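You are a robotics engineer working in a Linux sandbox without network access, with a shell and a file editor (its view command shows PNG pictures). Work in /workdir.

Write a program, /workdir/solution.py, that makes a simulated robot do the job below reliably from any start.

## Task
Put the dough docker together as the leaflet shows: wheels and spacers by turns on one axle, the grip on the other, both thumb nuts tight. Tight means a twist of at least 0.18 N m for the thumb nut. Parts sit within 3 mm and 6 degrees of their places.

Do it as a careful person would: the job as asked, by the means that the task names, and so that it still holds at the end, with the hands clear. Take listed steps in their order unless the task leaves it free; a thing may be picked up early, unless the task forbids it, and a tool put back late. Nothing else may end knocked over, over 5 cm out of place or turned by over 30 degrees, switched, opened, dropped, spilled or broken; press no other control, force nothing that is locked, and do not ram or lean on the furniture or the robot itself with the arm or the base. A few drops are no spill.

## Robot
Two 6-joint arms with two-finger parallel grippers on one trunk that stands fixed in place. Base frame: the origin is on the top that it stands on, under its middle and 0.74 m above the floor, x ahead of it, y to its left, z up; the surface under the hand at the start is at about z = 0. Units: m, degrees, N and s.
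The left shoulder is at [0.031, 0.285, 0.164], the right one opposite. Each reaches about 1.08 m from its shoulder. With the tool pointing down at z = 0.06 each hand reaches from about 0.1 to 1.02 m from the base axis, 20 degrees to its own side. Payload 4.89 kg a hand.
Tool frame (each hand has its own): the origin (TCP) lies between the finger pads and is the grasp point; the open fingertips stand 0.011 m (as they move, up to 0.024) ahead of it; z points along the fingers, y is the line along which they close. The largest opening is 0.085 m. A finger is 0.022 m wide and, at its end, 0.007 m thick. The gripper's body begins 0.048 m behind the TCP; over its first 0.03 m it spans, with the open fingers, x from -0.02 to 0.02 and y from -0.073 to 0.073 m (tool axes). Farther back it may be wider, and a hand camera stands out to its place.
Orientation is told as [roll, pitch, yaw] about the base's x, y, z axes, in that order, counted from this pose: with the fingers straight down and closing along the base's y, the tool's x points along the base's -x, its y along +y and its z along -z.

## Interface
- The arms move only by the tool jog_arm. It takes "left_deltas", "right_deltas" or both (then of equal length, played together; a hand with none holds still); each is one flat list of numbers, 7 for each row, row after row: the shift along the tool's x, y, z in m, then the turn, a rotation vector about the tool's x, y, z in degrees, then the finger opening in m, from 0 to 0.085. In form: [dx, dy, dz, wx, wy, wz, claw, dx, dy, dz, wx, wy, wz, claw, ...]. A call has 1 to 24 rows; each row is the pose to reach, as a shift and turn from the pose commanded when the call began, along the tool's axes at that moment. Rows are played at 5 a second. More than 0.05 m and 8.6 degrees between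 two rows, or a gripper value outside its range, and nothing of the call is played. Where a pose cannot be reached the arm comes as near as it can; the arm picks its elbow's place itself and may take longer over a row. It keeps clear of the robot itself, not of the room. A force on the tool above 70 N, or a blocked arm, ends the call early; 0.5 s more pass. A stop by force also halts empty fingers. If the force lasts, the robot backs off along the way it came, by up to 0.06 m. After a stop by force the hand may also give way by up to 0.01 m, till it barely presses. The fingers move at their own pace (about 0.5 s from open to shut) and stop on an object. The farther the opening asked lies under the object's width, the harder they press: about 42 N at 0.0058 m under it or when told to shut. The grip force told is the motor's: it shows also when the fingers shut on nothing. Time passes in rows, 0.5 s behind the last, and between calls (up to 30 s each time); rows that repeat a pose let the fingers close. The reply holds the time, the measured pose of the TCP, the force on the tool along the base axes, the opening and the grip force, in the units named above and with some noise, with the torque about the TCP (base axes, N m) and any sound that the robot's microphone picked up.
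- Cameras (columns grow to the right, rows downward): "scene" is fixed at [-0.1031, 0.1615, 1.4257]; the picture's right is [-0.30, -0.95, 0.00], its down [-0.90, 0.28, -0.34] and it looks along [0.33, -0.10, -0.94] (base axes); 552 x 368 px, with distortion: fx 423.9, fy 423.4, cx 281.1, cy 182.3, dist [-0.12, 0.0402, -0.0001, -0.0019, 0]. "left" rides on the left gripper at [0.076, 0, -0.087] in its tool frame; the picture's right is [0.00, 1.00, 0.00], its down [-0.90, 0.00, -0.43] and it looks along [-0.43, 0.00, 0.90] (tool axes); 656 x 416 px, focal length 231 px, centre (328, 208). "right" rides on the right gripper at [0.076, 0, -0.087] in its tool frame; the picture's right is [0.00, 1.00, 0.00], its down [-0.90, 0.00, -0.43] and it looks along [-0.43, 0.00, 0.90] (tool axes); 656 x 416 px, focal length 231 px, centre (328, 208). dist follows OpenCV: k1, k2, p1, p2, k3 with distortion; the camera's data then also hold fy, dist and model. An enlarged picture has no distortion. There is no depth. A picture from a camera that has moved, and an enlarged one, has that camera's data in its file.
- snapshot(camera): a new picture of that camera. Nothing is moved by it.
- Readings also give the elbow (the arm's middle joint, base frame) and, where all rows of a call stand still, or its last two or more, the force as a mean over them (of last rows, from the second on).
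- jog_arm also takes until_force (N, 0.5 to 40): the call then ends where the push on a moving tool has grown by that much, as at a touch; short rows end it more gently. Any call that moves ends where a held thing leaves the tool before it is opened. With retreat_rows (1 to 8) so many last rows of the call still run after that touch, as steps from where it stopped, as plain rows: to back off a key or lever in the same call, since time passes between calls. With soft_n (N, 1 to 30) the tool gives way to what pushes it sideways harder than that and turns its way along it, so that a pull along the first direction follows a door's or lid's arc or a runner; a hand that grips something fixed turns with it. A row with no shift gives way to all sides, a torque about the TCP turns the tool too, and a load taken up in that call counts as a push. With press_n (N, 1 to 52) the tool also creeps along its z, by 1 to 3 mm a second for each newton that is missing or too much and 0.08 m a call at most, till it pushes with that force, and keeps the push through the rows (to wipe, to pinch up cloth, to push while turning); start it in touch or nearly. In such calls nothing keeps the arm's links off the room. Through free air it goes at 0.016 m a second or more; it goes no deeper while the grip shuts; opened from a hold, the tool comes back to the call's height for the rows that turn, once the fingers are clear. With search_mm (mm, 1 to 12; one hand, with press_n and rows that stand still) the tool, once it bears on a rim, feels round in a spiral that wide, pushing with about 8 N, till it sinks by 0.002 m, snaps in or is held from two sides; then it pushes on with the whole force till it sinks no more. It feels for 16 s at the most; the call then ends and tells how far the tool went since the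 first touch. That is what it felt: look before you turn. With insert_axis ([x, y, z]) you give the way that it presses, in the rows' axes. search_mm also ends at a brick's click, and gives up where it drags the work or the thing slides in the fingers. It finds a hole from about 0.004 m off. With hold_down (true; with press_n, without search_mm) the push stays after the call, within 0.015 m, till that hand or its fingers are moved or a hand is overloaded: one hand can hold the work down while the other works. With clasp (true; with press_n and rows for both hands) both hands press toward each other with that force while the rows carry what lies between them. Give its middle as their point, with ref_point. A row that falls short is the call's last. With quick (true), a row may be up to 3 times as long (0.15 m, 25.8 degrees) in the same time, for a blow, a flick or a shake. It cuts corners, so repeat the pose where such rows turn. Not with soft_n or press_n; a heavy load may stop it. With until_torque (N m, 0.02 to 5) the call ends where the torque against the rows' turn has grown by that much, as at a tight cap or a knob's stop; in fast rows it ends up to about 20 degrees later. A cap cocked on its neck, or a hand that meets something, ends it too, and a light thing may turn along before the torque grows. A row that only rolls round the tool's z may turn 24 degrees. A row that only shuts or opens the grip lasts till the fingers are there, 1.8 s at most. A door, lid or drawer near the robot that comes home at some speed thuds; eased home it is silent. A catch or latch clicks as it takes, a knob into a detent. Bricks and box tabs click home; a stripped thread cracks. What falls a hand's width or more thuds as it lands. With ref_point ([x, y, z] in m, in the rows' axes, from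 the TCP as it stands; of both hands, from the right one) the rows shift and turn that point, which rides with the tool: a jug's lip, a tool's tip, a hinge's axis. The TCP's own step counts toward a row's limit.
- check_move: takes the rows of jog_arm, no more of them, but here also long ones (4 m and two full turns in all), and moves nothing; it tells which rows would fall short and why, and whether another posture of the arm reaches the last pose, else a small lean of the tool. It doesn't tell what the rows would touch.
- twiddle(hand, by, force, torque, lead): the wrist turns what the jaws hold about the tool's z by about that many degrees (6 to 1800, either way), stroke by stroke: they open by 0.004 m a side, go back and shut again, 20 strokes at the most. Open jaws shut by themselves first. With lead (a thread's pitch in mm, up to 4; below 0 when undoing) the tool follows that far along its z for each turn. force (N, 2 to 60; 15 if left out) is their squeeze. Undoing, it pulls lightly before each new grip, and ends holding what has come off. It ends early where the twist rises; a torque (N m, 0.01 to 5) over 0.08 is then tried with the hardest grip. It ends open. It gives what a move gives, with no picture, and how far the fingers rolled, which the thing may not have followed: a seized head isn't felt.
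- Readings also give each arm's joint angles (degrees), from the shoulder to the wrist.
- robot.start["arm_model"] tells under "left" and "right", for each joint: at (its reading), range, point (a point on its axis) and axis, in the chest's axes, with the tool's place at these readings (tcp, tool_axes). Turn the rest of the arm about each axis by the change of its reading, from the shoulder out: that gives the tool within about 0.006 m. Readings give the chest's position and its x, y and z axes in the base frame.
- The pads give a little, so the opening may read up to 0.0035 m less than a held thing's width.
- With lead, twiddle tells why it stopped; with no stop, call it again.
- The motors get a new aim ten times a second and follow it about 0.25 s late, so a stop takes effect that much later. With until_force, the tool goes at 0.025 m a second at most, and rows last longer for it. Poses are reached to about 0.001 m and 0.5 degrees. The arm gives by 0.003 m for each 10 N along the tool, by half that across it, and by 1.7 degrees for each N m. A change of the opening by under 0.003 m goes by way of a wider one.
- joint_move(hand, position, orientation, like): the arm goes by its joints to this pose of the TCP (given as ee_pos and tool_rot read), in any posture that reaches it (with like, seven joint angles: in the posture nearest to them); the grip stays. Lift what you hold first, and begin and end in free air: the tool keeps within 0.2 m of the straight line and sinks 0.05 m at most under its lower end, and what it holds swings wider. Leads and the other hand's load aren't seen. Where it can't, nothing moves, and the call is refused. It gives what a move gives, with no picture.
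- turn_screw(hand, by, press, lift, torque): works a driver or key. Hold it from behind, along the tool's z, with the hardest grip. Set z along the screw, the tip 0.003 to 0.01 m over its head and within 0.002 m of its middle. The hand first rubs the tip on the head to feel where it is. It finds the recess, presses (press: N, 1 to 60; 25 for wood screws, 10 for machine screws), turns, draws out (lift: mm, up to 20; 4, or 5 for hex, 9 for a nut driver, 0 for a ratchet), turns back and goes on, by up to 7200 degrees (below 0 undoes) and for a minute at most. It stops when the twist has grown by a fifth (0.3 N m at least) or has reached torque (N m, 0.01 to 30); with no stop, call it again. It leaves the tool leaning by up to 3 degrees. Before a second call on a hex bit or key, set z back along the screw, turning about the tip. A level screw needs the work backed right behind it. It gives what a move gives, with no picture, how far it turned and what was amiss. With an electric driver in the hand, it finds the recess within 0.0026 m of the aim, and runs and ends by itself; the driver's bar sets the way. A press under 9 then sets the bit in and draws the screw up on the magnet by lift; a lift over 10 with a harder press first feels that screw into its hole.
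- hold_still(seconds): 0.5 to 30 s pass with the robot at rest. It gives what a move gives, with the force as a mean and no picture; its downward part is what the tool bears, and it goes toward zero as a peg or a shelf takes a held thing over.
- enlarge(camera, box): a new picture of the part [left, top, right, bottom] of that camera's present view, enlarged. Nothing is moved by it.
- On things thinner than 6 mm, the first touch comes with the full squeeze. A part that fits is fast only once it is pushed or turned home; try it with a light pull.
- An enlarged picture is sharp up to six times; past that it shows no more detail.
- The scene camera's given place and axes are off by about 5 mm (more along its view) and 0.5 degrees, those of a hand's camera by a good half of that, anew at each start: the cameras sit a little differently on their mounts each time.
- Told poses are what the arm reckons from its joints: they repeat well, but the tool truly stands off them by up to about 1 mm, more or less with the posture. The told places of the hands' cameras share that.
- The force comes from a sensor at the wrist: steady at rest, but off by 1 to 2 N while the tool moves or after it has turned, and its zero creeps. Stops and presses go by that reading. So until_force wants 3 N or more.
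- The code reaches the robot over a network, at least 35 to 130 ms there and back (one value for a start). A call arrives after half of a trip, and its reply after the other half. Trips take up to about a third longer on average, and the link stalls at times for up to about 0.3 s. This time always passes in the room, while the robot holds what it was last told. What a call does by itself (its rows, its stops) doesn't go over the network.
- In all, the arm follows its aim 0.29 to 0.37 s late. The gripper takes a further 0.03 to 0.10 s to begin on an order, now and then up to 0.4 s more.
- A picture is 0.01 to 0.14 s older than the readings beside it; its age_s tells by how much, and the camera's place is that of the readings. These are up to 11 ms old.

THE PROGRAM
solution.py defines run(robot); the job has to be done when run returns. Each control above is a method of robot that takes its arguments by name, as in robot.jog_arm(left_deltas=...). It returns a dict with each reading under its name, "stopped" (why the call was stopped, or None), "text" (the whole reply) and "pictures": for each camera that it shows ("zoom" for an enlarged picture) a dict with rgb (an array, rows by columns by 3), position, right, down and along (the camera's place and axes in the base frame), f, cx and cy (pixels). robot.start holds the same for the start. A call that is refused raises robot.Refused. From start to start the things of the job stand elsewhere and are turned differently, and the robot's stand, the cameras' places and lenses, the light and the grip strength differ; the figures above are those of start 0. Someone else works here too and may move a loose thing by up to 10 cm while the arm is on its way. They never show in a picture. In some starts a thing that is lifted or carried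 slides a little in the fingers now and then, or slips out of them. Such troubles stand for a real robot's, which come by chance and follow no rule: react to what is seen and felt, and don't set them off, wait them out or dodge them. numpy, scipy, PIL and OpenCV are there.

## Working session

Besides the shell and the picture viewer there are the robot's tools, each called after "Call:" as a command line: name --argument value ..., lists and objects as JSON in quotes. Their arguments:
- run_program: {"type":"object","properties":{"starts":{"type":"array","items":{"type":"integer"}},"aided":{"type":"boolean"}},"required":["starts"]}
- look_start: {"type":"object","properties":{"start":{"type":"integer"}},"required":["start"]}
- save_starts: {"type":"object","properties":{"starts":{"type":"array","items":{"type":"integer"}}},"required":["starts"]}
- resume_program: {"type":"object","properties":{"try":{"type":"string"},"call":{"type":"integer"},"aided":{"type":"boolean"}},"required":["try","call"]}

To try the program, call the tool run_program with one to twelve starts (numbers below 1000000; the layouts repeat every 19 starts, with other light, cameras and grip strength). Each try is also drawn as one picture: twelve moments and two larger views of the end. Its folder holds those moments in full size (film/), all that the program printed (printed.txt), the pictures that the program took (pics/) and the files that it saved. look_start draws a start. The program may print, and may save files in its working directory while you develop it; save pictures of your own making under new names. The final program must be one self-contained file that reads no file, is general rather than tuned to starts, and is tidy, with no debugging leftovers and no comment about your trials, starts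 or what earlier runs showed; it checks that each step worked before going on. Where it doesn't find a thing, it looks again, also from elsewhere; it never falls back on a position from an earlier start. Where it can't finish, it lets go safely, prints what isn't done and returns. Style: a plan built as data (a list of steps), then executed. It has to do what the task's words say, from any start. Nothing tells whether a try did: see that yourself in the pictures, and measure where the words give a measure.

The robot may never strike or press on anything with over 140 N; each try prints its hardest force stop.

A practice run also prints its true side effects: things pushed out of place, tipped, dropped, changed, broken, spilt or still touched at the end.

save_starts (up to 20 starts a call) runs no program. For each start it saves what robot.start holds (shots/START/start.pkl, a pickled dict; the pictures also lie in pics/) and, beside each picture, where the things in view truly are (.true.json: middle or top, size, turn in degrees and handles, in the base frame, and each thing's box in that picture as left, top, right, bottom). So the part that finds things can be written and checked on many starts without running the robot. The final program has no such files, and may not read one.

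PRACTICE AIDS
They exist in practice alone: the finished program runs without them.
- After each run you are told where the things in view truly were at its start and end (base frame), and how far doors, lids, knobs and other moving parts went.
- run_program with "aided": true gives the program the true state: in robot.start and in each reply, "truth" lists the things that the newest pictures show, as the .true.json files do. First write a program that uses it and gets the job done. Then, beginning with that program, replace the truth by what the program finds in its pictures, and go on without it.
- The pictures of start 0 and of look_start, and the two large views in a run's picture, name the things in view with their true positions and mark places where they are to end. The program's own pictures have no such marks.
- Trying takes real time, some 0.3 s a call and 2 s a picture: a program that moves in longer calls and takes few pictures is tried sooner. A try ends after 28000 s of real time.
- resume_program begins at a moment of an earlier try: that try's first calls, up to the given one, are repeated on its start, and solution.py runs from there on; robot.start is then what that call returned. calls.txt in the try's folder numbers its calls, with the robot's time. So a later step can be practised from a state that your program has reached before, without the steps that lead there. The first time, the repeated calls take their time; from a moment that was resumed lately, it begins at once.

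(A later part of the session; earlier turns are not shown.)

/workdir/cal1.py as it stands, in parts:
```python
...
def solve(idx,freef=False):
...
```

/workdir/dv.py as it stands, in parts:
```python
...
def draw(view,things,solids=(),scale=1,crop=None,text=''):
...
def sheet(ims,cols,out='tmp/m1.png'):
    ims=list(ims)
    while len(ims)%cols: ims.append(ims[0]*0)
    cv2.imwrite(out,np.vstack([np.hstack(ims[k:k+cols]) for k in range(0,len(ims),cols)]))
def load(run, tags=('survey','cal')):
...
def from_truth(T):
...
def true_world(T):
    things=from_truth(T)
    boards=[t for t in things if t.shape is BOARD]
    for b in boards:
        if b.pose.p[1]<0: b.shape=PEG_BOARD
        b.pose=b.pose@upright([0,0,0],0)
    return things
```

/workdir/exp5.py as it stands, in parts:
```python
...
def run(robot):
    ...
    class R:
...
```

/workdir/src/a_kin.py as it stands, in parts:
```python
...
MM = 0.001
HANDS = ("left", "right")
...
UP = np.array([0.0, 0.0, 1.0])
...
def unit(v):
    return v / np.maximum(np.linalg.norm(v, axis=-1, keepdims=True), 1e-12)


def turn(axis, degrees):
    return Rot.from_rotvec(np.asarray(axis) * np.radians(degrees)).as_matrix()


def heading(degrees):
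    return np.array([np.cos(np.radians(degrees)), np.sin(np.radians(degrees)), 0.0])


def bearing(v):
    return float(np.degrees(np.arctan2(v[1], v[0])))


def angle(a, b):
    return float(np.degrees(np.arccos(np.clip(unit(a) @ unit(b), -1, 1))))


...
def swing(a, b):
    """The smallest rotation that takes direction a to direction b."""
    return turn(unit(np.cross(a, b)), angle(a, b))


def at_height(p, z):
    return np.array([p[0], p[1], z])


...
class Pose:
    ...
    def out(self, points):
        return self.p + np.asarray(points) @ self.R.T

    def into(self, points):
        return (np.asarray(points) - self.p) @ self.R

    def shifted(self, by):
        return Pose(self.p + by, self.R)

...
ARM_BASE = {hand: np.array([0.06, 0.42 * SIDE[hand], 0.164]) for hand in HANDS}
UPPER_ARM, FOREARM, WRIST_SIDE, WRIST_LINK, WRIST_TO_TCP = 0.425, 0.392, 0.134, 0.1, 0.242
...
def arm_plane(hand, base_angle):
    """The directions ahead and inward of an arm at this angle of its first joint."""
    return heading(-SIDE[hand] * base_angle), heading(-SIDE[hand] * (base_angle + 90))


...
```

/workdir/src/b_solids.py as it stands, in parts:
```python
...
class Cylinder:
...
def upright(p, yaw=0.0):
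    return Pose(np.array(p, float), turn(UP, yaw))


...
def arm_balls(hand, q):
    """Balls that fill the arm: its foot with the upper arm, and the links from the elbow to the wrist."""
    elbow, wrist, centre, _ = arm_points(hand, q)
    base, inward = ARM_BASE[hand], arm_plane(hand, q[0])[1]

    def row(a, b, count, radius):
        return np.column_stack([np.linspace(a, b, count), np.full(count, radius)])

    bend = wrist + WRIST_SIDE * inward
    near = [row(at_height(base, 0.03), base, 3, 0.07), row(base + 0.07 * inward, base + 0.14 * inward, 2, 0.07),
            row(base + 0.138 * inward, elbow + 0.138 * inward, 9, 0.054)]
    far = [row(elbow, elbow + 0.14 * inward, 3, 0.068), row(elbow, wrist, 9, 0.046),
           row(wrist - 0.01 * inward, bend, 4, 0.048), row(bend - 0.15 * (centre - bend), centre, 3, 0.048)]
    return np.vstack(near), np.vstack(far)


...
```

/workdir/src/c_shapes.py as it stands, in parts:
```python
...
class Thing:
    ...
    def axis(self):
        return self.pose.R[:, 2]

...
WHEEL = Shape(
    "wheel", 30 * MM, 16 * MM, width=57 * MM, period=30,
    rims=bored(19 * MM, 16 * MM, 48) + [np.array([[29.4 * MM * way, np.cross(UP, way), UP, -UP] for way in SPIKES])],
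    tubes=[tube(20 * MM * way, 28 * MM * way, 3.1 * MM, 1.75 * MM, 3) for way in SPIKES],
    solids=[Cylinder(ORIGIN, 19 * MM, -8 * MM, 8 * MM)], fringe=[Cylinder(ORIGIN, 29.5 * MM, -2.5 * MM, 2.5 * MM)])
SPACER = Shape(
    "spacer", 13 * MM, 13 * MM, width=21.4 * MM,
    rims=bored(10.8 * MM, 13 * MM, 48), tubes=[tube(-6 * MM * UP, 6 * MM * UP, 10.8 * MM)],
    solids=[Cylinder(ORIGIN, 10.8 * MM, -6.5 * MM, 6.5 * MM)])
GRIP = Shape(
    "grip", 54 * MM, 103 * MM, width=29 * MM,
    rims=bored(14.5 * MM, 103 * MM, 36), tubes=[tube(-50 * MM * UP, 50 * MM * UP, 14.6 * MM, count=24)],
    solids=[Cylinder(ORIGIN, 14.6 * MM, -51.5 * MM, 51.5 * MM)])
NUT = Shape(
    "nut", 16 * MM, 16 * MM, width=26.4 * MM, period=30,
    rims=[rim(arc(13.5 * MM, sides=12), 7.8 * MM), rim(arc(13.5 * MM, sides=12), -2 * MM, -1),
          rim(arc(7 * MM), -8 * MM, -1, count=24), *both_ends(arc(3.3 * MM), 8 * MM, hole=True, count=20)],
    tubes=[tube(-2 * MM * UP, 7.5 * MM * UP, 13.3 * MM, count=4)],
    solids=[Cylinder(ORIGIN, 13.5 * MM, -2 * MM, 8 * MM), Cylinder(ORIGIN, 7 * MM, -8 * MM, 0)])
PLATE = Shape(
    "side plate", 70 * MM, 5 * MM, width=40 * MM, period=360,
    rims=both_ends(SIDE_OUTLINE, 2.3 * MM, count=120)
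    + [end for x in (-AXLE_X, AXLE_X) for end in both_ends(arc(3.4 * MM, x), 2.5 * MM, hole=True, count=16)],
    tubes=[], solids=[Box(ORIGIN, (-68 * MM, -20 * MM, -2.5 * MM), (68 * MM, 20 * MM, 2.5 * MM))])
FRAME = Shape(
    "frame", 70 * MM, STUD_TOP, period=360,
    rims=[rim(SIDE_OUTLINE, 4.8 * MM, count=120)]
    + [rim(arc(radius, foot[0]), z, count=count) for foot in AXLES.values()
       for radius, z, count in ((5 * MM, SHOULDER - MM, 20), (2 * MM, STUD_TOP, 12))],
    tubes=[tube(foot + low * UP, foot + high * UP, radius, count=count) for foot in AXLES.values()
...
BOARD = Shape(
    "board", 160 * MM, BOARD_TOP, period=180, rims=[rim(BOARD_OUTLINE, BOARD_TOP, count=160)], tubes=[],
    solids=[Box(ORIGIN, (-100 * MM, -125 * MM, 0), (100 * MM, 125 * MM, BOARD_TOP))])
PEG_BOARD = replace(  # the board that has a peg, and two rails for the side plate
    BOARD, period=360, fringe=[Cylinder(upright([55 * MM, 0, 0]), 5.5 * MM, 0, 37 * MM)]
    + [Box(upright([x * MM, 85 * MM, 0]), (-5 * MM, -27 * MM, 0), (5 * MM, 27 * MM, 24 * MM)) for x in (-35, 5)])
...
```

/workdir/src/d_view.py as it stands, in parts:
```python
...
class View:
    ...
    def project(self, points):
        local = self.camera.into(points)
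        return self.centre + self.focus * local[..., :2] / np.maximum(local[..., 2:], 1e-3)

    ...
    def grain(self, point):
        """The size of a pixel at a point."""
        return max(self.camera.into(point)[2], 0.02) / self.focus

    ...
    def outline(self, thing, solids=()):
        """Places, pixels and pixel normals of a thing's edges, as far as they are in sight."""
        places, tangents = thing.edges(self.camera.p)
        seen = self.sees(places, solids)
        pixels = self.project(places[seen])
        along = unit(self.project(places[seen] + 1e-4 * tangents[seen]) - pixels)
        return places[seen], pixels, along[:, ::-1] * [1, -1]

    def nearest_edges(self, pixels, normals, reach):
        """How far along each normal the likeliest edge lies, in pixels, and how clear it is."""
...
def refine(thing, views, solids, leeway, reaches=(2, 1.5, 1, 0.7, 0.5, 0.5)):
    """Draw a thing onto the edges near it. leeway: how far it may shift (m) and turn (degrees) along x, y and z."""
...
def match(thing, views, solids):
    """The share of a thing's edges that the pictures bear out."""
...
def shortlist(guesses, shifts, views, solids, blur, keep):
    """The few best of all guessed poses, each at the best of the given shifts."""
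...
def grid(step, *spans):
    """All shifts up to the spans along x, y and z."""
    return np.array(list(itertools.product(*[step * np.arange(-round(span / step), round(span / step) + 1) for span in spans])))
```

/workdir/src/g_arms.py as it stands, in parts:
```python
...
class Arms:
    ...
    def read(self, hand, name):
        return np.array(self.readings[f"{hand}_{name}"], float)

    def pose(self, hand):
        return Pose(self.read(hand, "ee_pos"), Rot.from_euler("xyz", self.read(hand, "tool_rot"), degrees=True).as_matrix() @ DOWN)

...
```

View /workdir/tmp/m1.png

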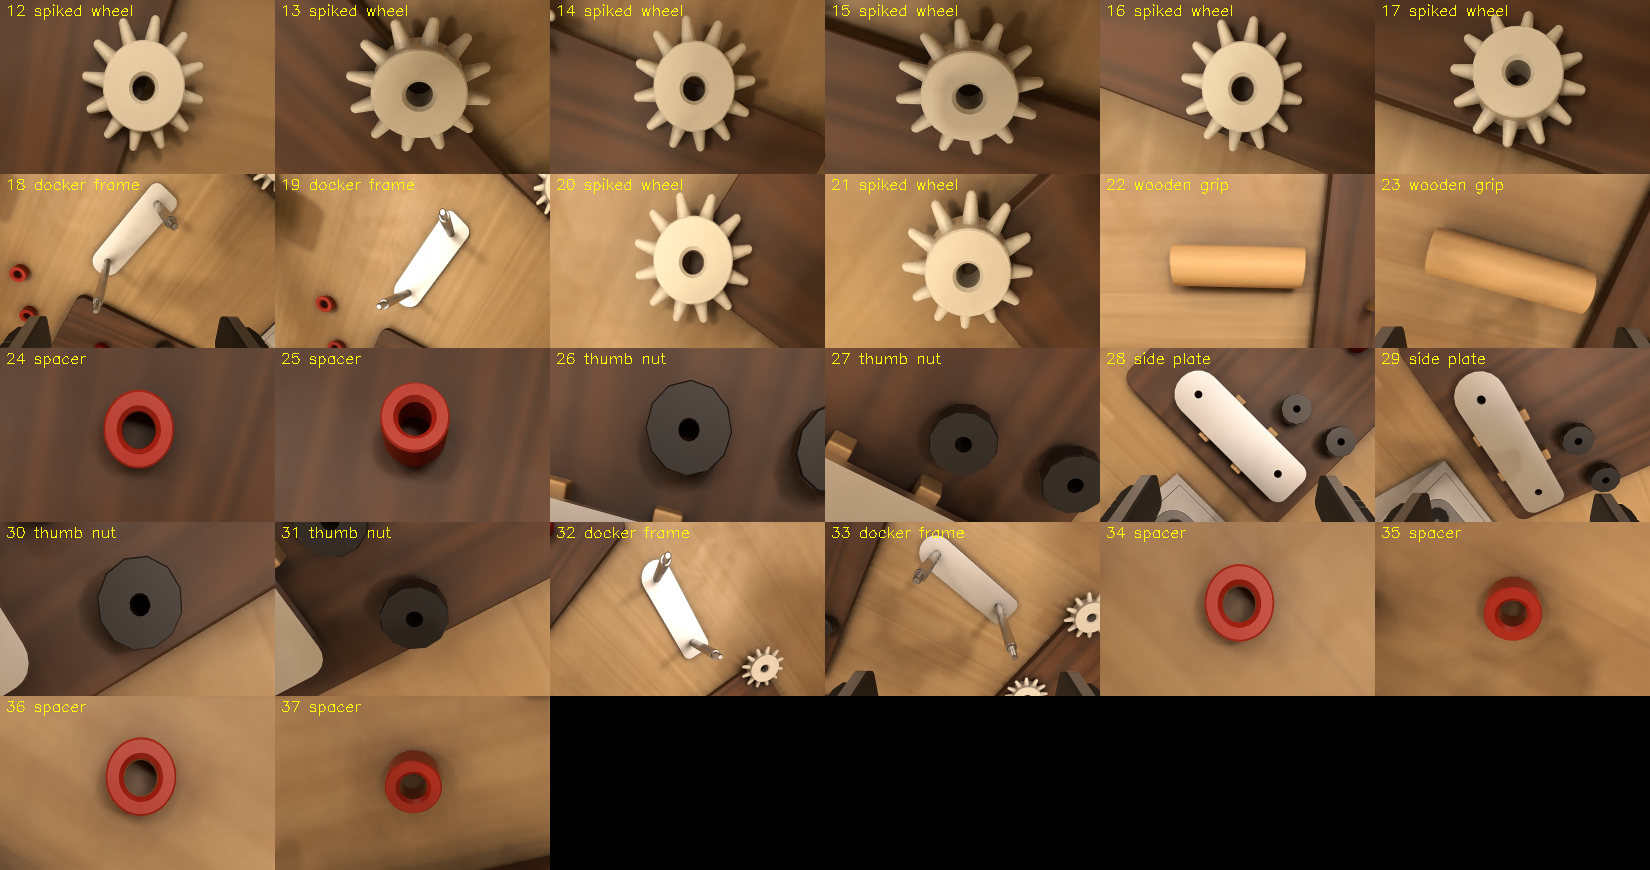

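Call:
run_program --starts '[39,40,43,45,46,49,54,56]' --aided true

```text
start 39: the program ran to its end; ended at 104 s after 100 calls; force stops 0; side effects: none; picture: runs/012_start39/film.png
truly, at the start (base frame, m): docker frame middle [0.215, 0.055, 0.063], turned 164.0 degrees; spiked wheel middle [0.235, 0.356, 0.016], turned 176.0 degrees; spacer middle [0.163, -0.107, 0.01], turned -64.0 degrees; spiked wheel middle [0.125, 0.208, 0.008], turned 49.0 degrees; spacer middle [0.221, -0.166, 0.019], turned -88.0 degrees; spiked wheel middle [0.352, 0.252, 0.02], turned 114.0 degrees; spacer middle [0.113, -0.171, 0.007], turned 168.0 degrees; spiked wheel middle [0.313, 0.158, 0.02], turned -123.0 degrees; wooden grip middle [0.404, -0.25, 0.064], turned 17.0 degrees; side plate middle [0.391, -0.147, 0.027], turned -88.0 degrees; thumb nut middle [0.333, -0.073, 0.02], turned 83.0 degrees; thumb nut middle [0.282, -0.173, 0.02], turned 8.0 degrees; dough docker leaflet middle [0.554, 0.039, 0.133], turned -88.0 degrees; rack foot middle [0.595, 0.45, 0.013], turned -90.0 degrees; drying board middle [0.291, 0.237, 0.006], turned -99.0 degrees; drying board middle [0.306, -0.165, 0.019], turned -88.0 degrees
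truly, at the end (base frame, m): docker frame middle [0.215, 0.055, 0.063], turned 164.0 degrees; spiked wheel middle [0.235, 0.356, 0.016], turned 176.0 degrees; spacer middle [0.163, -0.107, 0.01], turned -64.0 degrees; spiked wheel middle [0.125, 0.208, 0.008], turned 49.0 degrees; spacer middle [0.221, -0.166, 0.019], turned -88.0 degrees; spiked wheel middle [0.352, 0.252, 0.02], turned 114.0 degrees; spacer middle [0.113, -0.171, 0.007], turned 168.0 degrees; spiked wheel middle [0.313, 0.158, 0.02], turned -123.0 degrees; wooden grip middle [0.404, -0.25, 0.064], turned 17.0 degrees; side plate middle [0.391, -0.147, 0.027], turned -88.0 degrees; thumb nut middle [0.333, -0.073, 0.02], turned 83.0 degrees; thumb nut middle [0.282, -0.173, 0.02], turned 8.0 degrees; rack foot middle [0.595, 0.45, 0.013], turned -90.0 degrees; drying board middle [0.291, 0.237, 0.006], turned -99.0 degrees; drying board middle [0.306, -0.165, 0.019], turned -88.0 degrees
cpu 25.4 clock 103.8

start 40: the program ran to its end; ended at 117 s after 100 calls; force stops 0; side effects: none; picture: runs/012_start40/film.png
truly, at the start (base frame, m): docker frame middle [0.095, 0.123, 0.063], turned -94.0 degrees; spiked wheel middle [0.168, 0.346, 0.015], turned 127.0 degrees; spacer middle [0.279, 0.111, 0.007], turned 73.0 degrees; spiked wheel middle [0.23, 0.242, 0.02], turned -79.0 degrees; spacer middle [0.255, -0.173, 0.019], turned -20.0 degrees; spiked wheel middle [0.348, 0.421, 0.008], turned -135.0 degrees; spacer middle [0.242, -0.239, 0.019], turned -1.0 degrees; spiked wheel middle [0.326, 0.219, 0.02], turned -9.0 degrees; wooden grip middle [0.393, -0.236, 0.064], turned 135.0 degrees; side plate middle [0.394, -0.134, 0.027], turned -91.0 degrees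; thumb nut middle [0.355, 0.005, 0.008], turned 9.0 degrees; thumb nut middle [0.304, -0.156, 0.02], turned 94.0 degrees; dough docker leaflet middle [0.557, 0.106, 0.133], turned -92.0 degrees; rack foot middle [0.595, 0.5, 0.013], turned -90.0 degrees; drying board middle [0.309, -0.147, 0.019], turned -91.0 degrees; drying board middle [0.305, 0.29, 0.006], turned -90.0 degrees
truly, at the end (base frame, m): docker frame middle [0.095, 0.123, 0.063], turned -94.0 degrees; spiked wheel middle [0.168, 0.346, 0.015], turned 127.0 degrees; spacer middle [0.279, 0.111, 0.007], turned 73.0 degrees; spiked wheel middle [0.23, 0.242, 0.02], turned -79.0 degrees; spacer middle [0.255, -0.173, 0.019], turned -20.0 degrees; spiked wheel middle [0.348, 0.421, 0.008], turned -135.0 degrees; spacer middle [0.242, -0.239, 0.019], turned -1.0 degrees; spiked wheel middle [0.326, 0.219, 0.02], turned -9.0 degrees; wooden grip middle [0.393, -0.236, 0.064], turned 135.0 degrees; side plate middle [0.394, -0.134, 0.027], turned -91.0 degrees; thumb nut middle [0.355, 0.005, 0.008], turned 9.0 degrees; thumb nut middle [0.304, -0.156, 0.02], turned 94.0 degrees; drying board middle [0.305, 0.29, 0.006], turned -90.0 degrees; rack foot middle [0.595, 0.5, 0.013], turned -90.0 degrees; drying board middle [0.309, -0.147, 0.019], turned -91.0 degrees
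cpu 27.4 clock 116.6

start 43: the program ran to its end; ended at 113 s after 100 calls; force stops 0; side effects: docker grip is still touched; picture: runs/012_start43/film.png
truly, at the start (base frame, m): docker frame middle [0.316, 0.039, 0.063], turned -66.0 degrees; spiked wheel middle [0.096, 0.259, 0.008], turned 12.0 degrees; spacer middle [0.165, 0.023, 0.007], turned 85.0 degrees; spiked wheel middle [0.18, 0.192, 0.02], turned -79.0 degrees; spacer middle [0.128, -0.091, 0.018], turned -3.0 degrees; spiked wheel middle [0.276, 0.327, 0.02], turned 62.0 degrees; spacer middle [0.093, -0.226, 0.007], turned -162.0 degrees; spiked wheel middle [0.321, 0.204, 0.02], turned -72.0 degrees; wooden grip middle [0.199, -0.255, 0.064], turned -11.0 degrees; side plate middle [0.333, -0.176, 0.027], turned -92.0 degrees; thumb nut middle [0.214, -0.057, 0.008], turned 26.0 degrees; thumb nut middle [0.202, -0.187, 0.02], turned -77.0 degrees; dough docker leaflet middle [0.497, 0.021, 0.133], turned -90.0 degrees; drying board middle [0.248, -0.188, 0.019], turned -92.0 degrees; rack foot middle [0.545, 0.45, 0.013], turned -90.0 degrees; drying board middle [0.255, 0.24, 0.006], turned -90.0 degrees
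truly, at the end (base frame, m): docker frame middle [0.316, 0.039, 0.063], turned -66.0 degrees; spiked wheel middle [0.096, 0.259, 0.008], turned 12.0 degrees; spacer middle [0.165, 0.023, 0.007], turned 85.0 degrees; spiked wheel middle [0.18, 0.192, 0.02], turned -79.0 degrees; spacer middle [0.128, -0.09, 0.018], turned -2.0 degrees; spiked wheel middle [0.276, 0.327, 0.02], turned 62.0 degrees; spacer middle [0.093, -0.226, 0.007], turned -162.0 degrees; spiked wheel middle [0.321, 0.204, 0.02], turned -72.0 degrees; wooden grip middle [0.2, -0.255, 0.064], turned -9.0 degrees; side plate middle [0.333, -0.176, 0.027], turned -92.0 degrees; thumb nut middle [0.214, -0.057, 0.008], turned 26.0 degrees; thumb nut middle [0.202, -0.187, 0.02], turned -77.0 degrees; rack foot middle [0.545, 0.45, 0.013], turned -90.0 degrees; drying board middle [0.255, 0.24, 0.006], turned -90.0 degrees; drying board middle [0.248, -0.188, 0.019], turned -92.0 degrees
cpu 25.9 clock 112.9

start 45: the program ran to its end; ended at 103 s after 100 calls; force stops 0; side effects: none; picture: runs/012_start45/film.png
truly, at the start (base frame, m): docker frame middle [0.198, 0.032, 0.063], turned 59.0 degrees; spiked wheel middle [0.207, 0.247, 0.02], turned -120.0 degrees; spiked wheel middle [0.158, 0.159, 0.016], turned -99.0 degrees; spacer middle [0.07, -0.186, 0.007], turned -124.0 degrees; spiked wheel middle [0.385, 0.281, 0.02], turned -151.0 degrees; spacer middle [0.133, -0.212, 0.007], turned -128.0 degrees; spiked wheel middle [0.337, 0.162, 0.02], turned -110.0 degrees; wooden grip middle [0.334, -0.372, 0.014], turned -171.0 degrees; side plate middle [0.382, -0.179, 0.027], turned -87.0 degrees; thumb nut middle [0.261, -0.138, 0.02], turned -73.0 degrees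; thumb nut middle [0.251, -0.195, 0.02], turned 41.0 degrees; dough docker leaflet middle [0.555, 0.03, 0.133], turned -90.0 degrees; drying board middle [0.298, -0.198, 0.019], turned -87.0 degrees; drying board middle [0.302, 0.243, 0.006], turned -97.0 degrees
truly, at the end (base frame, m): docker frame middle [0.198, 0.032, 0.063], turned 59.0 degrees; spiked wheel middle [0.207, 0.247, 0.02], turned -120.0 degrees; spacer middle [0.07, -0.03, 0.007], turned -22.0 degrees; spiked wheel middle [0.158, 0.159, 0.016], turned -99.0 degrees; spacer middle [0.07, -0.186, 0.007], turned -124.0 degrees; spiked wheel middle [0.385, 0.281, 0.02], turned -151.0 degrees; spacer middle [0.133, -0.212, 0.007], turned -128.0 degrees; spiked wheel middle [0.337, 0.162, 0.02], turned -110.0 degrees; wooden grip middle [0.334, -0.372, 0.014], turned -171.0 degrees; side plate middle [0.382, -0.179, 0.027], turned -87.0 degrees; thumb nut middle [0.261, -0.138, 0.02], turned -73.0 degrees; thumb nut middle [0.251, -0.195, 0.02], turned 41.0 degrees; drying board middle [0.302, 0.243, 0.006], turned -97.0 degrees; rack foot middle [0.595, 0.45, 0.013], turned -90.0 degrees; drying board middle [0.298, -0.198, 0.019], turned -87.0 degrees
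cpu 25.3 clock 102.5

start 46: the program ran to its end; ended at 111 s after 100 calls; force stops 0; side effects: none; picture: runs/012_start46/film.png
truly, at the start (base frame, m): docker frame middle [0.308, -0.039, 0.063], turned 0.0 degrees; spiked wheel middle [0.305, 0.337, 0.008], turned 85.0 degrees; spacer middle [0.269, -0.094, 0.01], turned -12.0 degrees; spiked wheel middle [0.182, 0.199, 0.008], turned -79.0 degrees; spacer middle [0.122, -0.12, 0.007], turned 122.0 degrees; spiked wheel middle [0.332, 0.206, 0.02], turned -88.0 degrees; spacer middle [0.169, -0.272, 0.007], turned -123.0 degrees; spiked wheel middle [0.339, 0.107, 0.02], turned 4.0 degrees; wooden grip middle [0.36, -0.272, 0.064], turned -91.0 degrees; side plate middle [0.446, -0.204, 0.027], turned -91.0 degrees; thumb nut middle [0.358, -0.122, 0.02], turned -133.0 degrees; thumb nut middle [0.333, -0.172, 0.02], turned -109.0 degrees; dough docker leaflet middle [0.606, -0.016, 0.133], turned -90.0 degrees; drying board middle [0.361, -0.217, 0.019], turned -91.0 degrees; drying board middle [0.361, 0.179, 0.006], turned -88.0 degrees
truly, at the end (base frame, m): docker frame middle [0.308, -0.039, 0.063], turned 0.0 degrees; spiked wheel middle [0.305, 0.337, 0.008], turned 85.0 degrees; spacer middle [0.269, -0.094, 0.01], turned -12.0 degrees; spiked wheel middle [0.182, 0.199, 0.008], turned -79.0 degrees; spacer middle [0.122, -0.12, 0.007], turned 122.0 degrees; spiked wheel middle [0.332, 0.206, 0.02], turned -88.0 degrees; spacer middle [0.169, -0.272, 0.007], turned -123.0 degrees; spiked wheel middle [0.339, 0.107, 0.02], turned 4.0 degrees; wooden grip middle [0.36, -0.272, 0.064], turned -91.0 degrees; side plate middle [0.446, -0.204, 0.027], turned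 -91.0 degrees; thumb nut middle [0.358, -0.122, 0.02], turned -133.0 degrees; thumb nut middle [0.333, -0.172, 0.02], turned -109.0 degrees; drying board middle [0.361, -0.217, 0.019], turned -91.0 degrees; drying board middle [0.361, 0.179, 0.006], turned -88.0 degrees; rack foot middle [0.645, 0.4, 0.013], turned -90.0 degrees
cpu 26.0 clock 111.1

start 49: the program ran to its end; ended at 103 s after 101 calls; force stops 0; side effects: none; picture: runs/012_start49/film.png
truly, at the start (base frame, m): docker frame middle [0.265, 0.037, 0.063], turned 171.0 degrees; spiked wheel middle [0.215, 0.34, 0.011], turned -157.0 degrees; spacer middle [0.224, -0.108, 0.012], turned 24.0 degrees; spiked wheel middle [0.191, 0.208, 0.008], turned 176.0 degrees; spacer middle [0.184, -0.035, 0.007], turned 90.0 degrees; spiked wheel middle [0.359, 0.379, 0.008], turned 16.0 degrees; spacer middle [0.193, -0.258, 0.007], turned -83.0 degrees; spiked wheel middle [0.386, 0.289, 0.02], turned -147.0 degrees; wooden grip middle [0.317, -0.218, 0.064], turned 59.0 degrees; side plate middle [0.445, -0.147, 0.027], turned -87.0 degrees; thumb nut middle [0.302, -0.049, 0.008], turned -123.0 degrees; thumb nut middle [0.366, -0.151, 0.02], turned 33.0 degrees; drying board middle [0.361, -0.166, 0.019], turned -87.0 degrees; dough docker leaflet middle [0.605, 0.027, 0.133], turned -89.0 degrees; drying board middle [0.363, 0.249, 0.006], turned -91.0 degrees; rack foot middle [0.645, 0.45, 0.013], turned -90.0 degrees
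truly, at the end (base frame, m): docker frame middle [0.265, 0.037, 0.063], turned 171.0 degrees; spiked wheel middle [0.215, 0.34, 0.011], turned -157.0 degrees; spacer middle [0.224, -0.108, 0.012], turned 24.0 degrees; spiked wheel middle [0.191, 0.208, 0.008], turned 176.0 degrees; spacer middle [0.184, -0.035, 0.007], turned 90.0 degrees; spiked wheel middle [0.359, 0.379, 0.008], turned 16.0 degrees; spacer middle [0.193, -0.258, 0.007], turned -83.0 degrees; spiked wheel middle [0.386, 0.289, 0.02], turned -147.0 degrees; wooden grip middle [0.317, -0.218, 0.064], turned 59.0 degrees; side plate middle [0.445, -0.147, 0.027], turned -87.0 degrees; thumb nut middle [0.381, -0.019, 0.008], turned -120.0 degrees; thumb nut middle [0.366, -0.151, 0.02], turned 33.0 degrees; drying board middle [0.363, 0.249, 0.006], turned -91.0 degrees; rack foot middle [0.645, 0.45, 0.013], turned -90.0 degrees; drying board middle [0.361, -0.166, 0.019], turned -87.0 degrees
skip spacer True [ 0.225 -0.267  0.123]
cpu 25.5 clock 103.2

start 54: the program ran to its end; ended at 108 s after 101 calls; force stops 0; side effects: none; picture: runs/012_start54/film.png
truly, at the start (base frame, m): docker frame middle [0.377, 0.113, 0.063], turned 1.0 degrees; spiked wheel middle [0.244, 0.392, 0.02], turned -75.0 degrees; spacer middle [0.231, -0.011, 0.019], turned -176.0 degrees; spiked wheel middle [0.205, 0.223, 0.008], turned 73.0 degrees; spacer middle [0.254, -0.057, 0.019], turned -97.0 degrees; spiked wheel middle [0.342, 0.392, 0.02], turned -50.0 degrees; spacer middle [0.226, -0.149, 0.019], turned 92.0 degrees; spiked wheel middle [0.35, 0.268, 0.02], turned -75.0 degrees; wooden grip middle [0.433, -0.243, 0.014], turned -2.0 degrees; side plate middle [0.424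, -0.065, 0.027], turned -97.0 degrees; thumb nut middle [0.313, 0.032, 0.02], turned -153.0 degrees; thumb nut middle [0.366, -0.061, 0.02], turned -105.0 degrees; drying board middle [0.338, -0.069, 0.019], turned -97.0 degrees; drying board middle [0.338, 0.34, 0.006], turned -72.0 degrees; dough docker leaflet middle [0.606, 0.122, 0.133], turned -89.0 degrees; rack foot middle [0.645, 0.55, 0.013], turned -90.0 degrees
truly, at the end (base frame, m): docker frame middle [0.377, 0.113, 0.063], turned 1.0 degrees; spiked wheel middle [0.244, 0.392, 0.02], turned -75.0 degrees; spacer middle [0.231, -0.011, 0.019], turned -176.0 degrees; spiked wheel middle [0.205, 0.223, 0.008], turned 73.0 degrees; spacer middle [0.254, -0.057, 0.019], turned -97.0 degrees; spiked wheel middle [0.342, 0.392, 0.02], turned -50.0 degrees; spacer middle [0.226, -0.149, 0.019], turned 92.0 degrees; spiked wheel middle [0.35, 0.268, 0.02], turned -75.0 degrees; wooden grip middle [0.433, -0.243, 0.014], turned -2.0 degrees; side plate middle [0.424, -0.065, 0.027], turned -97.0 degrees; thumb nut middle [0.313, 0.032, 0.02], turned -153.0 degrees; thumb nut middle [0.366, -0.061, 0.02], turned -105.0 degrees; drying board middle [0.338, 0.34, 0.006], turned -72.0 degrees; rack foot middle [0.645, 0.55, 0.013], turned -90.0 degrees
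skip spiked wheel True [0.237 0.214 0.125]
cpu 26.6 clock 107.5

start 56: the program ran to its end; ended at 110 s after 100 calls; force stops 0; side effects: none; picture: runs/012_start56/film.png
truly, at the start (base frame, m): docker frame middle [0.375, 0.16, 0.063], turned -48.0 degrees; spiked wheel middle [0.232, 0.311, 0.02], turned -164.0 degrees; spiked wheel middle [0.381, 0.428, 0.02], turned -131.0 degrees; spiked wheel middle [0.371, 0.3, 0.02], turned -60.0 degrees; wooden grip middle [0.394, -0.175, 0.064], turned 133.0 degrees; side plate middle [0.44, -0.065, 0.027], turned -90.0 degrees; thumb nut middle [0.288, 0.03, 0.012], turned -156.0 degrees; thumb nut middle [0.33, -0.024, 0.02], turned -62.0 degrees; dough docker leaflet middle [0.607, 0.13, 0.133], turned -92.0 degrees; rack foot middle [0.645, 0.55, 0.013], turned -90.0 degrees; drying board middle [0.355, -0.08, 0.019], turned -90.0 degrees; drying board middle [0.354, 0.349, 0.006], turned -93.0 degrees
truly, at the end (base frame, m): docker frame middle [0.375, 0.16, 0.063], turned -48.0 degrees; spiked wheel middle [0.225, 0.442, 0.016], turned -71.0 degrees; spacer middle [0.259, 0.004, 0.019], turned -136.0 degrees; spiked wheel middle [0.232, 0.311, 0.02], turned -164.0 degrees; spacer middle [0.258, -0.126, 0.019], turned 14.0 degrees; spiked wheel middle [0.381, 0.428, 0.02], turned -131.0 degrees; spacer middle [0.174, -0.194, 0.007], turned 143.0 degrees; spiked wheel middle [0.371, 0.3, 0.02], turned -60.0 degrees; wooden grip middle [0.394, -0.175, 0.064], turned 133.0 degrees; side plate middle [0.44, -0.065, 0.027], turned -90.0 degrees; thumb nut middle [0.288, 0.03, 0.012], turned -156.0 degrees; thumb nut middle [0.33, -0.024, 0.02], turned -62.0 degrees; drying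 board middle [0.354, 0.349, 0.006], turned -93.0 degrees; rack foot middle [0.645, 0.55, 0.013], turned -90.0 degrees
cpu 26.5 clock 110.3
```

```bash
cd /workdir; python - <<'E'
s=open('src/b_solids.py').read()
s=s.replace("""    base, inward = ARM_BASE[hand], arm_plane(hand, q[0])[1]
""","""    base, (ahead, inward) = ARM_BASE[hand], arm_plane(hand, q[0])
""")
s=s.replace("""            row(base + 0.138 * inward, elbow + 0.138 * inward, 9, 0.054)]
""","""            row(base + 0.138 * inward, elbow + 0.138 * inward, 9, 0.054),
            row(cap - 0.025 * ahead, cap + 0.025 * ahead, 3, 0.03)]
""").replace("    bend = wrist + WRIST_SIDE * inward\n","    bend, cap = wrist + WRIST_SIDE * inward, base + 0.187 * inward - 0.036 * UP\n")
open('src/b_solids.py','w').write(s)
E
cat > src/f_find.py <<'E'


# ---------------------------------------------------------------- where exactly a thing is

LOOSE = (0.01, 0.01, 0.01, 15, 15, 15)
LEVEL = (0.01, 0.01, 0.01, 0.2, 0.2, 15)
ON_TABLE = (0.01, 0.01, 0.001, 0.15, 0.15, 15)


def tilted(tilts, spacing):
    """Rotations that lean z by each of the tilts, to sides about so many degrees apart on the sphere."""
    return [turn(heading(side), tilt) for tilt in tilts
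            for side in np.linspace(0, 360, max(1, round(360 * np.sin(np.radians(tilt)) / spacing)), endpoint=False)]


def attitudes(thing):
    """The rotations in which a thing like this may lie."""
    shape = thing.shape
    if shape is WHEEL:
        return [R @ turn(UP, spin) for R in tilted((0, 15, 30), 14) for spin in range(0, 30, 6)]
    if shape is SPACER:
        return tilted(range(0, 91, 18), 20)
    if shape is NUT:
        return tilted(range(0, 181, 20), 22) + [turn(UP, spin) for spin in (10, 20)]
    if shape is GRIP:
        lying = [turn(UP, spin) @ thing.pose.R for spin in range(-12, 13, 3)]
        return [np.eye(3)] + [R @ turn(np.cross(UP, R.T @ UP), tilt) for R in lying for tilt in (-7, 0, 7)]
    return [turn(UP, end + spin) @ thing.pose.R for end in (0, 180) for spin in np.arange(-6, 6.1, 1.5)]


def settle(thing, views, solids):
    """Refine a thing's pose; what is all but level is taken to be level."""
    if thing.shape in (FRAME, BOARD, PEG_BOARD):
        return refine(Thing(thing.shape, upright(at_height(thing.pose.p, 0), bearing(thing.pose.R[:, 0]))), views, solids, ON_TABLE)
    thing = refine(thing, views, solids, LOOSE)
    for end in (UP, -UP):
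        if angle(thing.axis, end) < 3.5:
            level = Thing(thing.shape, Pose(thing.pose.p, swing(thing.axis, end) @ thing.pose.R))
            return refine(level, views, solids, LEVEL, (0.7, 0.5, 0.5))
    return thing


def locate(thing, views, solids, span=0.009):
    """Search the pictures round a thing's supposed place, in all attitudes; returns it and how well it matches."""
    guesses = [thing] + [Thing(thing.shape, Pose(thing.pose.p, R)) for R in attitudes(thing)]
    depth = 0 if thing.shape in (FRAME, BOARD) else span
    best = [settle(guess, views, solids) for guess in shortlist(guesses, grid(1.5 * MM, span, span, depth), views, solids, 0.8 * MM, 5)]
    return max(((found, match(found, views, solids)) for found in best), key=lambda entry: entry[1])
E
cat >> dv.py <<'E'
import os
def cached(run):
    f='/workdir/tmp/'+run.replace('/','_')+'.cal'
    if os.path.exists(f):
        c=pickle.load(open(f,'rb')); S,_=load(run,tags=())
        for h in HANDS:
            cal=[s for s in S if s['hand']==h]
            for s in cal: s['view'].mount=Pose(*c[h][0])
        return S,{h:(Pose(*c[h][0]),c[h][1]) for h in HANDS}
    S,c=load(run); pickle.dump({h:((m.p,m.R),p) for h,(m,p) in c.items()},open(f,'wb')); return S,c
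RUNS=['runs/011_start38']+sorted(glob.glob('runs/012_*'))
E
cat > t3.py <<'E'
from dv import *
rng=np.random.default_rng(0); bad=[]; fits=[]
for r in RUNS[int(sys.argv[1])::2]:
    S,c=cached(r); W=true_world(S[0]['all']); out=[]
    for i in range(12,len(S),2):
        t=S[i]['truth']; V=[S[i]['view'],S[i+1]['view']]; g=from_truth([t])[0]; p0=g.pose.p.copy()
        if g.shape is GRIP and t['tilt']>45: g.pose=Pose(p0,turn(UP,t['yaw']+90)@turn([0,1,0],90))
        g.pose=g.pose.shifted(rng.uniform(-.004,.004,3)*[1,1,g.shape is not FRAME])
        t0=time.time(); f,m=locate(g,V,[])
        tilt=angle(f.axis,UP); e=(f.pose.p-p0)*1000; dt=min(abs(tilt-t['tilt']),abs(180-tilt-t['tilt']))
        fits.append((r,i,f.shape.name,f.pose.p,f.pose.R,m,e,dt))
        if m<.55 or np.abs(e).max()>2 or dt>3 or t['tilt']>3:
            print(r[-2:],i,f.shape.name,e,'tilt',round(tilt),t['tilt'],'m',round(m,2),round(time.time()-t0,1))
            bad+=[draw(v,[f],crop=True,scale=1.5,text=f'{r[-2:]} {i} {m:.2f}') for v in V]
pickle.dump(fits,open(f'tmp/fits{sys.argv[1]}.pkl','wb'))
for n in set(f[2] for f in fits):
    F=[f for f in fits if f[2]==n and f[5]>.3]; print(n,len(F),'m',np.percentile([f[5] for f in F],[0,50,100]),'e mean',np.mean([f[6] for f in F],0),'sd',np.std([f[6] for f in F],0))
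sheet(bad,6,f'tmp/m{sys.argv[1]}.png')
E
export OMP_NUM_THREADS=1; python t3.py 0 > tmp/o0 & python t3.py 1 > tmp/o1; wait; cat tmp/o0 tmp/o1
```

```text
38 22 grip [-0.3  -0.48  2.26] tilt 90 90 m 0.65 0.5
38 26 nut [-0.71 -0.15  0.74] tilt 5 0 m 0.84 1.3
38 30 nut [ 0.16 -0.52  0.37] tilt 4 0 m 0.87 1.4
40 14 wheel [-0.47  0.01 -0.  ] tilt 24 25 m 0.64 2.1
40 24 grip [-0.24  0.38  0.47] tilt 0 0 m 0.5 0.8
40 28 nut [-0.35  0.16 -0.68] tilt 4 0 m 0.79 1.9
40 32 nut [-0.16  1.07  0.19] tilt 5 0 m 0.85 1.7
45 18 wheel [-0.9   0.64  0.67] tilt 29 30 m 0.85 1.8
45 22 grip [ 0.63 -0.29  2.26] tilt 90 90 m 0.59 0.4
45 26 nut [-0.42 -0.18 -0.09] tilt 4 0 m 0.9 1.6
45 28 nut [0.05 0.23 0.51] tilt 4 0 m 0.91 1.7
49 16 wheel [ 0.39 -0.01  0.31] tilt 7 9 m 0.81 2.1
49 22 grip [ 1.31 -0.61  0.78] tilt 0 0 m 0.53 0.6
49 26 nut [ 1.3  -0.12  1.  ] tilt 4 0 m 0.84 1.7
49 30 spacer [ 0.47 -0.31 -0.22] tilt 46 46 m 0.88 1.2
49 34 frame [ 0.26  0.72 -3.09] tilt 0 0 m 0.66 0.2
56 20 wheel [ 0.3  -0.72  1.2 ] tilt 29 30 m 0.68 1.6
56 22 grip [ 1.37 -0.22  3.3 ] tilt 0 0 m 0.69 0.4
56 26 nut [-0.64  0.39  0.44] tilt 5 0 m 0.8 1.7
56 28 nut [0.39 0.67 0.74] tilt 62 61 m 0.81 1.7
side plate 5 m [0.72 0.85 0.93] e mean [ 0.1  -0.14  0.8 ] sd [0.31 0.39 0.2 ]
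wheel 20 m [0.64 0.76 0.86] e mean [-0.2  -0.    0.61] sd [0.5  0.35 0.37]
frame 10 m [0.6  0.69 0.79] e mean [ 0.08  0.12 -0.39] sd [0.4  0.62 0.98]
nut 10 m [0.79 0.85 0.91] e mean [0.03 0.09 0.28] sd [0.6  0.49 0.51]
grip 5 m [0.5  0.59 0.69] e mean [ 0.55 -0.24  1.81] sd [0.72 0.34 1.04]
spacer 15 m [0.88 0.93 1.  ] e mean [ 0.16 -0.    0.46] sd [0.59 0.29 0.4 ]
39 12 wheel [-0.63 -0.45  0.72] tilt 30 30 m 0.73 2.4
39 26 nut [ 0.45 -0.35  0.48] tilt 4 0 m 0.89 1.4
39 28 nut [-0.17  0.42 -0.49] tilt 4 0 m 0.9 1.6
39 32 spacer [-0.01 -0.34  0.84] tilt 90 90 m 0.89 1.1
43 28 nut [ 0.06  0.33 -0.19] tilt 4 0 m 0.9 2.0
43 36 spacer [-0.31  0.05  1.3 ] tilt 0 180 m 0.92 1.2
46 26 nut [ 0.6  -0.57 -0.01] tilt 5 0 m 0.87 1.5
46 30 spacer [0.32 0.67 0.55] tilt 92 90 m 0.92 1.1
46 36 spacer [ 1.1   0.31 -0.65] tilt 4 0 m 0.91 1.4
54 18 nut [-0.38  0.37 -0.65] tilt 6 0 m 0.84 1.6
54 24 grip [ 0.52 -0.11  2.7 ] tilt 91 90 m 0.74 0.5
54 28 nut [-0.82  0.41 -0.02] tilt 4 0 m 0.92 1.7
side plate 4 m [0.71 0.87 0.92] e mean [0.19 0.27 0.56] sd [0.46 0.23 0.67]
frame 8 m [0.56 0.66 0.79] e mean [-0.17  0.29 -0.17] sd [0.73 0.26 0.64]
grip 4 m [0.58 0.67 0.74] e mean [0.33 0.29 1.65] sd [0.64 0.28 0.66]
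nut 8 m [0.82 0.89 0.92] e mean [-0.    0.08 -0.42] sd [0.43 0.36 0.57]
spacer 12 m [0.83 0.93 0.99] e mean [0.09 0.09 0.44] sd [0.44 0.36 0.53]
wheel 16 m [0.66 0.77 0.86] e mean [-0.29 -0.06  0.32] sd [0.54 0.24 0.33]
```

```bash
cd /workdir; cat > t4.py <<'E'
from dv import *
fits=pickle.load(open('tmp/fits0.pkl','rb'))+pickle.load(open('tmp/fits1.pkl','rb'))
SH={s.name:s for s in (WHEEL,SPACER,NUT,GRIP,PLATE,FRAME)}
want=sys.argv[1:] or list(SH); acc={}; ims=[]
for r in RUNS:
    S,c=cached(r)
    for _,i,n,p,R,m,e,dt in [f for f in fits if f[0]==r and f[2] in want]:
        sh=SH[n]; V=[S[i]['view'],S[i+1]['view']]; th=Thing(sh,Pose(p,R))
        if S[i]['truth']['tilt']==0:
            th=Thing(sh,Pose(p,swing(th.axis,UP*np.sign(th.axis[2]))@R)); th=refine(th,V,[],ON_TABLE if sh is FRAME else LEVEL)
        else: th=refine(th,V,[],LOOSE)
        if th.axis[2]<-.1 and sh is not NUT: th=Thing(sh,th.pose@Pose(np.zeros(3),turn([1,0,0],180)))
        acc.setdefault((n,'z'),[]).append([(th.pose.p[2]-S[i]['truth']['centre'][2]*(sh is not FRAME))*1000,S[i]['truth']['tilt'],match(th,V,[])])
        if n in('nut','grip') and len(ims)<24 and r[-2:] in('38','56','45'): ims+=[draw(v,[th],crop=True if n=='nut' else th.pose.out(.04*UP),scale=2) for v in V]
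        groups=[('rim',k,replace(sh,rims=[g],tubes=[])) for k,g in enumerate(sh.rims)]+[('tube',k if sh is not WHEEL else 0,replace(sh,rims=[sh.rims[0][:0]],tubes=[g])) for k,g in enumerate(sh.tubes)]
        for kind,k,sub in groups:
            for v in V:
                pl,px,nn=v.outline(Thing(sub,th.pose))
                if not len(pl): continue
                g=v.grain(th.pose.p); of,cl=v.nearest_edges(px,nn,max(.0009/g,2))
                loc=th.pose.into(pl)
                if kind=='rim':
                    G=sub.rims[0]; j=np.argmin(np.linalg.norm(loc[:,None]-G[None,:,0],axis=2),axis=1); rad=np.cross(G[j,1],UP)
                else:
                    G=sub.tubes[0]; d=loc-G[0,:3]; rad=unit(d-np.outer(d@G[0,3:6],G[0,3:6]))
                J=np.stack([((v.project(pl+1e-3*w@th.pose.R.T)-px)*nn).sum(1) for w in (rad,np.tile(UP,(len(pl),1)))],1)
                acc.setdefault((n,kind,k),[]).append(np.c_[J*g*1000,of*g*1000,cl])
for key in sorted(acc,key=str):
    if key[1]=='z':
        A=np.array(acc[key]); print(key,'upright dz',A[A[:,1]==0,0].mean().round(2),'other',A[A[:,1]>0,0].round(1),'match',np.percentile(A[:,2],[0,50])); continue
    A=np.vstack(acc[key]); x=np.zeros(2)
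    for _ in range(15):
        w=A[:,3]/(1+((A[:,2]-A[:,:2]@x)/.15)**2); x=np.linalg.solve(A[:,:2].T@(A[:,:2]*w[:,None])+np.eye(2)*w.sum()*.005,A[:,:2].T@(w*A[:,2]))
    print(key,len(A),'dr,dz',x,'clear',A[:,3].mean().round(2),'mad',np.median(abs(A[:,2]-A[:,:2]@x)).round(2))
if ims: sheet(ims[:18],6)
E
python t4.py
```

```text
('frame', 'rim', 0) 4005 dr,dz [-0.28  0.09] clear 0.97 mad 0.13
('frame', 'rim', 1) 608 dr,dz [-0.1   0.32] clear 0.61 mad 0.45
('frame', 'rim', 2) 432 dr,dz [0.02 0.42] clear 0.78 mad 0.22
('frame', 'rim', 3) 609 dr,dz [-0.05  0.46] clear 0.61 mad 0.43
('frame', 'rim', 4) 432 dr,dz [-0.    0.31] clear 0.83 mad 0.19
('frame', 'tube', 0) 472 dr,dz [-0.1  0. ] clear 0.8 mad 0.15
('frame', 'tube', 1) 200 dr,dz [-0.08 -0.  ] clear 0.68 mad 0.22
('frame', 'tube', 2) 458 dr,dz [-0.09 -0.  ] clear 0.75 mad 0.19
('frame', 'tube', 3) 184 dr,dz [-0.04 -0.  ] clear 0.66 mad 0.24
('frame', 'z') upright dz -0.09 other [] match [0.56 0.7 ]
('grip', 'rim', 0) 528 dr,dz [0.28 0.03] clear 0.69 mad 0.34
('grip', 'rim', 1) 168 dr,dz [ 0.01 -0.07] clear 0.92 mad 0.11
('grip', 'rim', 2) 192 dr,dz [ 0.07 -0.13] clear 0.78 mad 0.15
('grip', 'rim', 4) 288 dr,dz [0.   0.03] clear 0.94 mad 0.14
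('grip', 'tube', 0) 576 dr,dz [ 0.26 -0.  ] clear 0.94 mad 0.24
('grip', 'z') upright dz 0.81 other [2.3 2.5 2.4] match [0.49 0.63]
('nut', 'rim', 0) 1728 dr,dz [-0.08 -0.02] clear 0.95 mad 0.14
('nut', 'rim', 1) 358 dr,dz [-0.28  0.02] clear 0.84 mad 0.13
('nut', 'rim', 2) 22 dr,dz [0.62 0.14] clear 0.9 mad 0.09
('nut', 'rim', 3) 720 dr,dz [-0.07  0.23] clear 0.99 mad 0.11
('nut', 'tube', 0) 152 dr,dz [-0.07 -0.  ] clear 0.94 mad 0.18
('nut', 'z') upright dz -0.47 other [0.8] match [0.76 0.86]
('side plate', 'rim', 0) 2159 dr,dz [ 0.12 -0.11] clear 0.99 mad 0.11
('side plate', 'rim', 1) 335 dr,dz [-0.18 -1.13] clear 0.6 mad 0.13
('side plate', 'rim', 2) 288 dr,dz [-0.19 -0.22] clear 0.97 mad 0.14
('side plate', 'rim', 4) 288 dr,dz [-0.18 -0.43] clear 0.93 mad 0.14
('side plate', 'z') upright dz 0.71 other [] match [0.72 0.86]
('spacer', 'rim', 0) 2488 dr,dz [0.05 0.17] clear 0.99 mad 0.14
('spacer', 'rim', 1) 646 dr,dz [ 0.25 -0.04] clear 0.97 mad 0.07
('spacer', 'rim', 2) 800 dr,dz [-0.02 -0.16] clear 0.96 mad 0.09
('spacer', 'rim', 3) 32 dr,dz [-0.28 -0.08] clear 0.81 mad 0.1
('spacer', 'rim', 4) 1200 dr,dz [-0.05 -0.16] clear 0.99 mad 0.09
('spacer', 'tube', 0) 384 dr,dz [0.07 0.  ] clear 0.99 mad 0.1
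('spacer', 'z') upright dz 0.42 other [ 1.1  0.8  1.3  0.5 -0.1] match [0.83 0.94]
('wheel', 'rim', 0) 3456 dr,dz [ 0.09 -0.38] clear 0.88 mad 0.13
('wheel', 'rim', 1) 661 dr,dz [0.12 0.29] clear 0.39 mad 0.58
('wheel', 'rim', 2) 1152 dr,dz [-0.02 -0.01] clear 0.74 mad 0.08
('wheel', 'rim', 4) 1728 dr,dz [-0.1   0.06] clear 0.99 mad 0.08
('wheel', 'rim', 6) 864 dr,dz [0.14 0.66] clear 0.98 mad 0.1
('wheel', 'tube', 0) 4950 dr,dz [0.24 0.05] clear 0.96 mad 0.1
('wheel', 'z') upright dz 0.52 other [ 0.6 -0.1  0.6  0.3  1.2] match [0.64 0.77]
```

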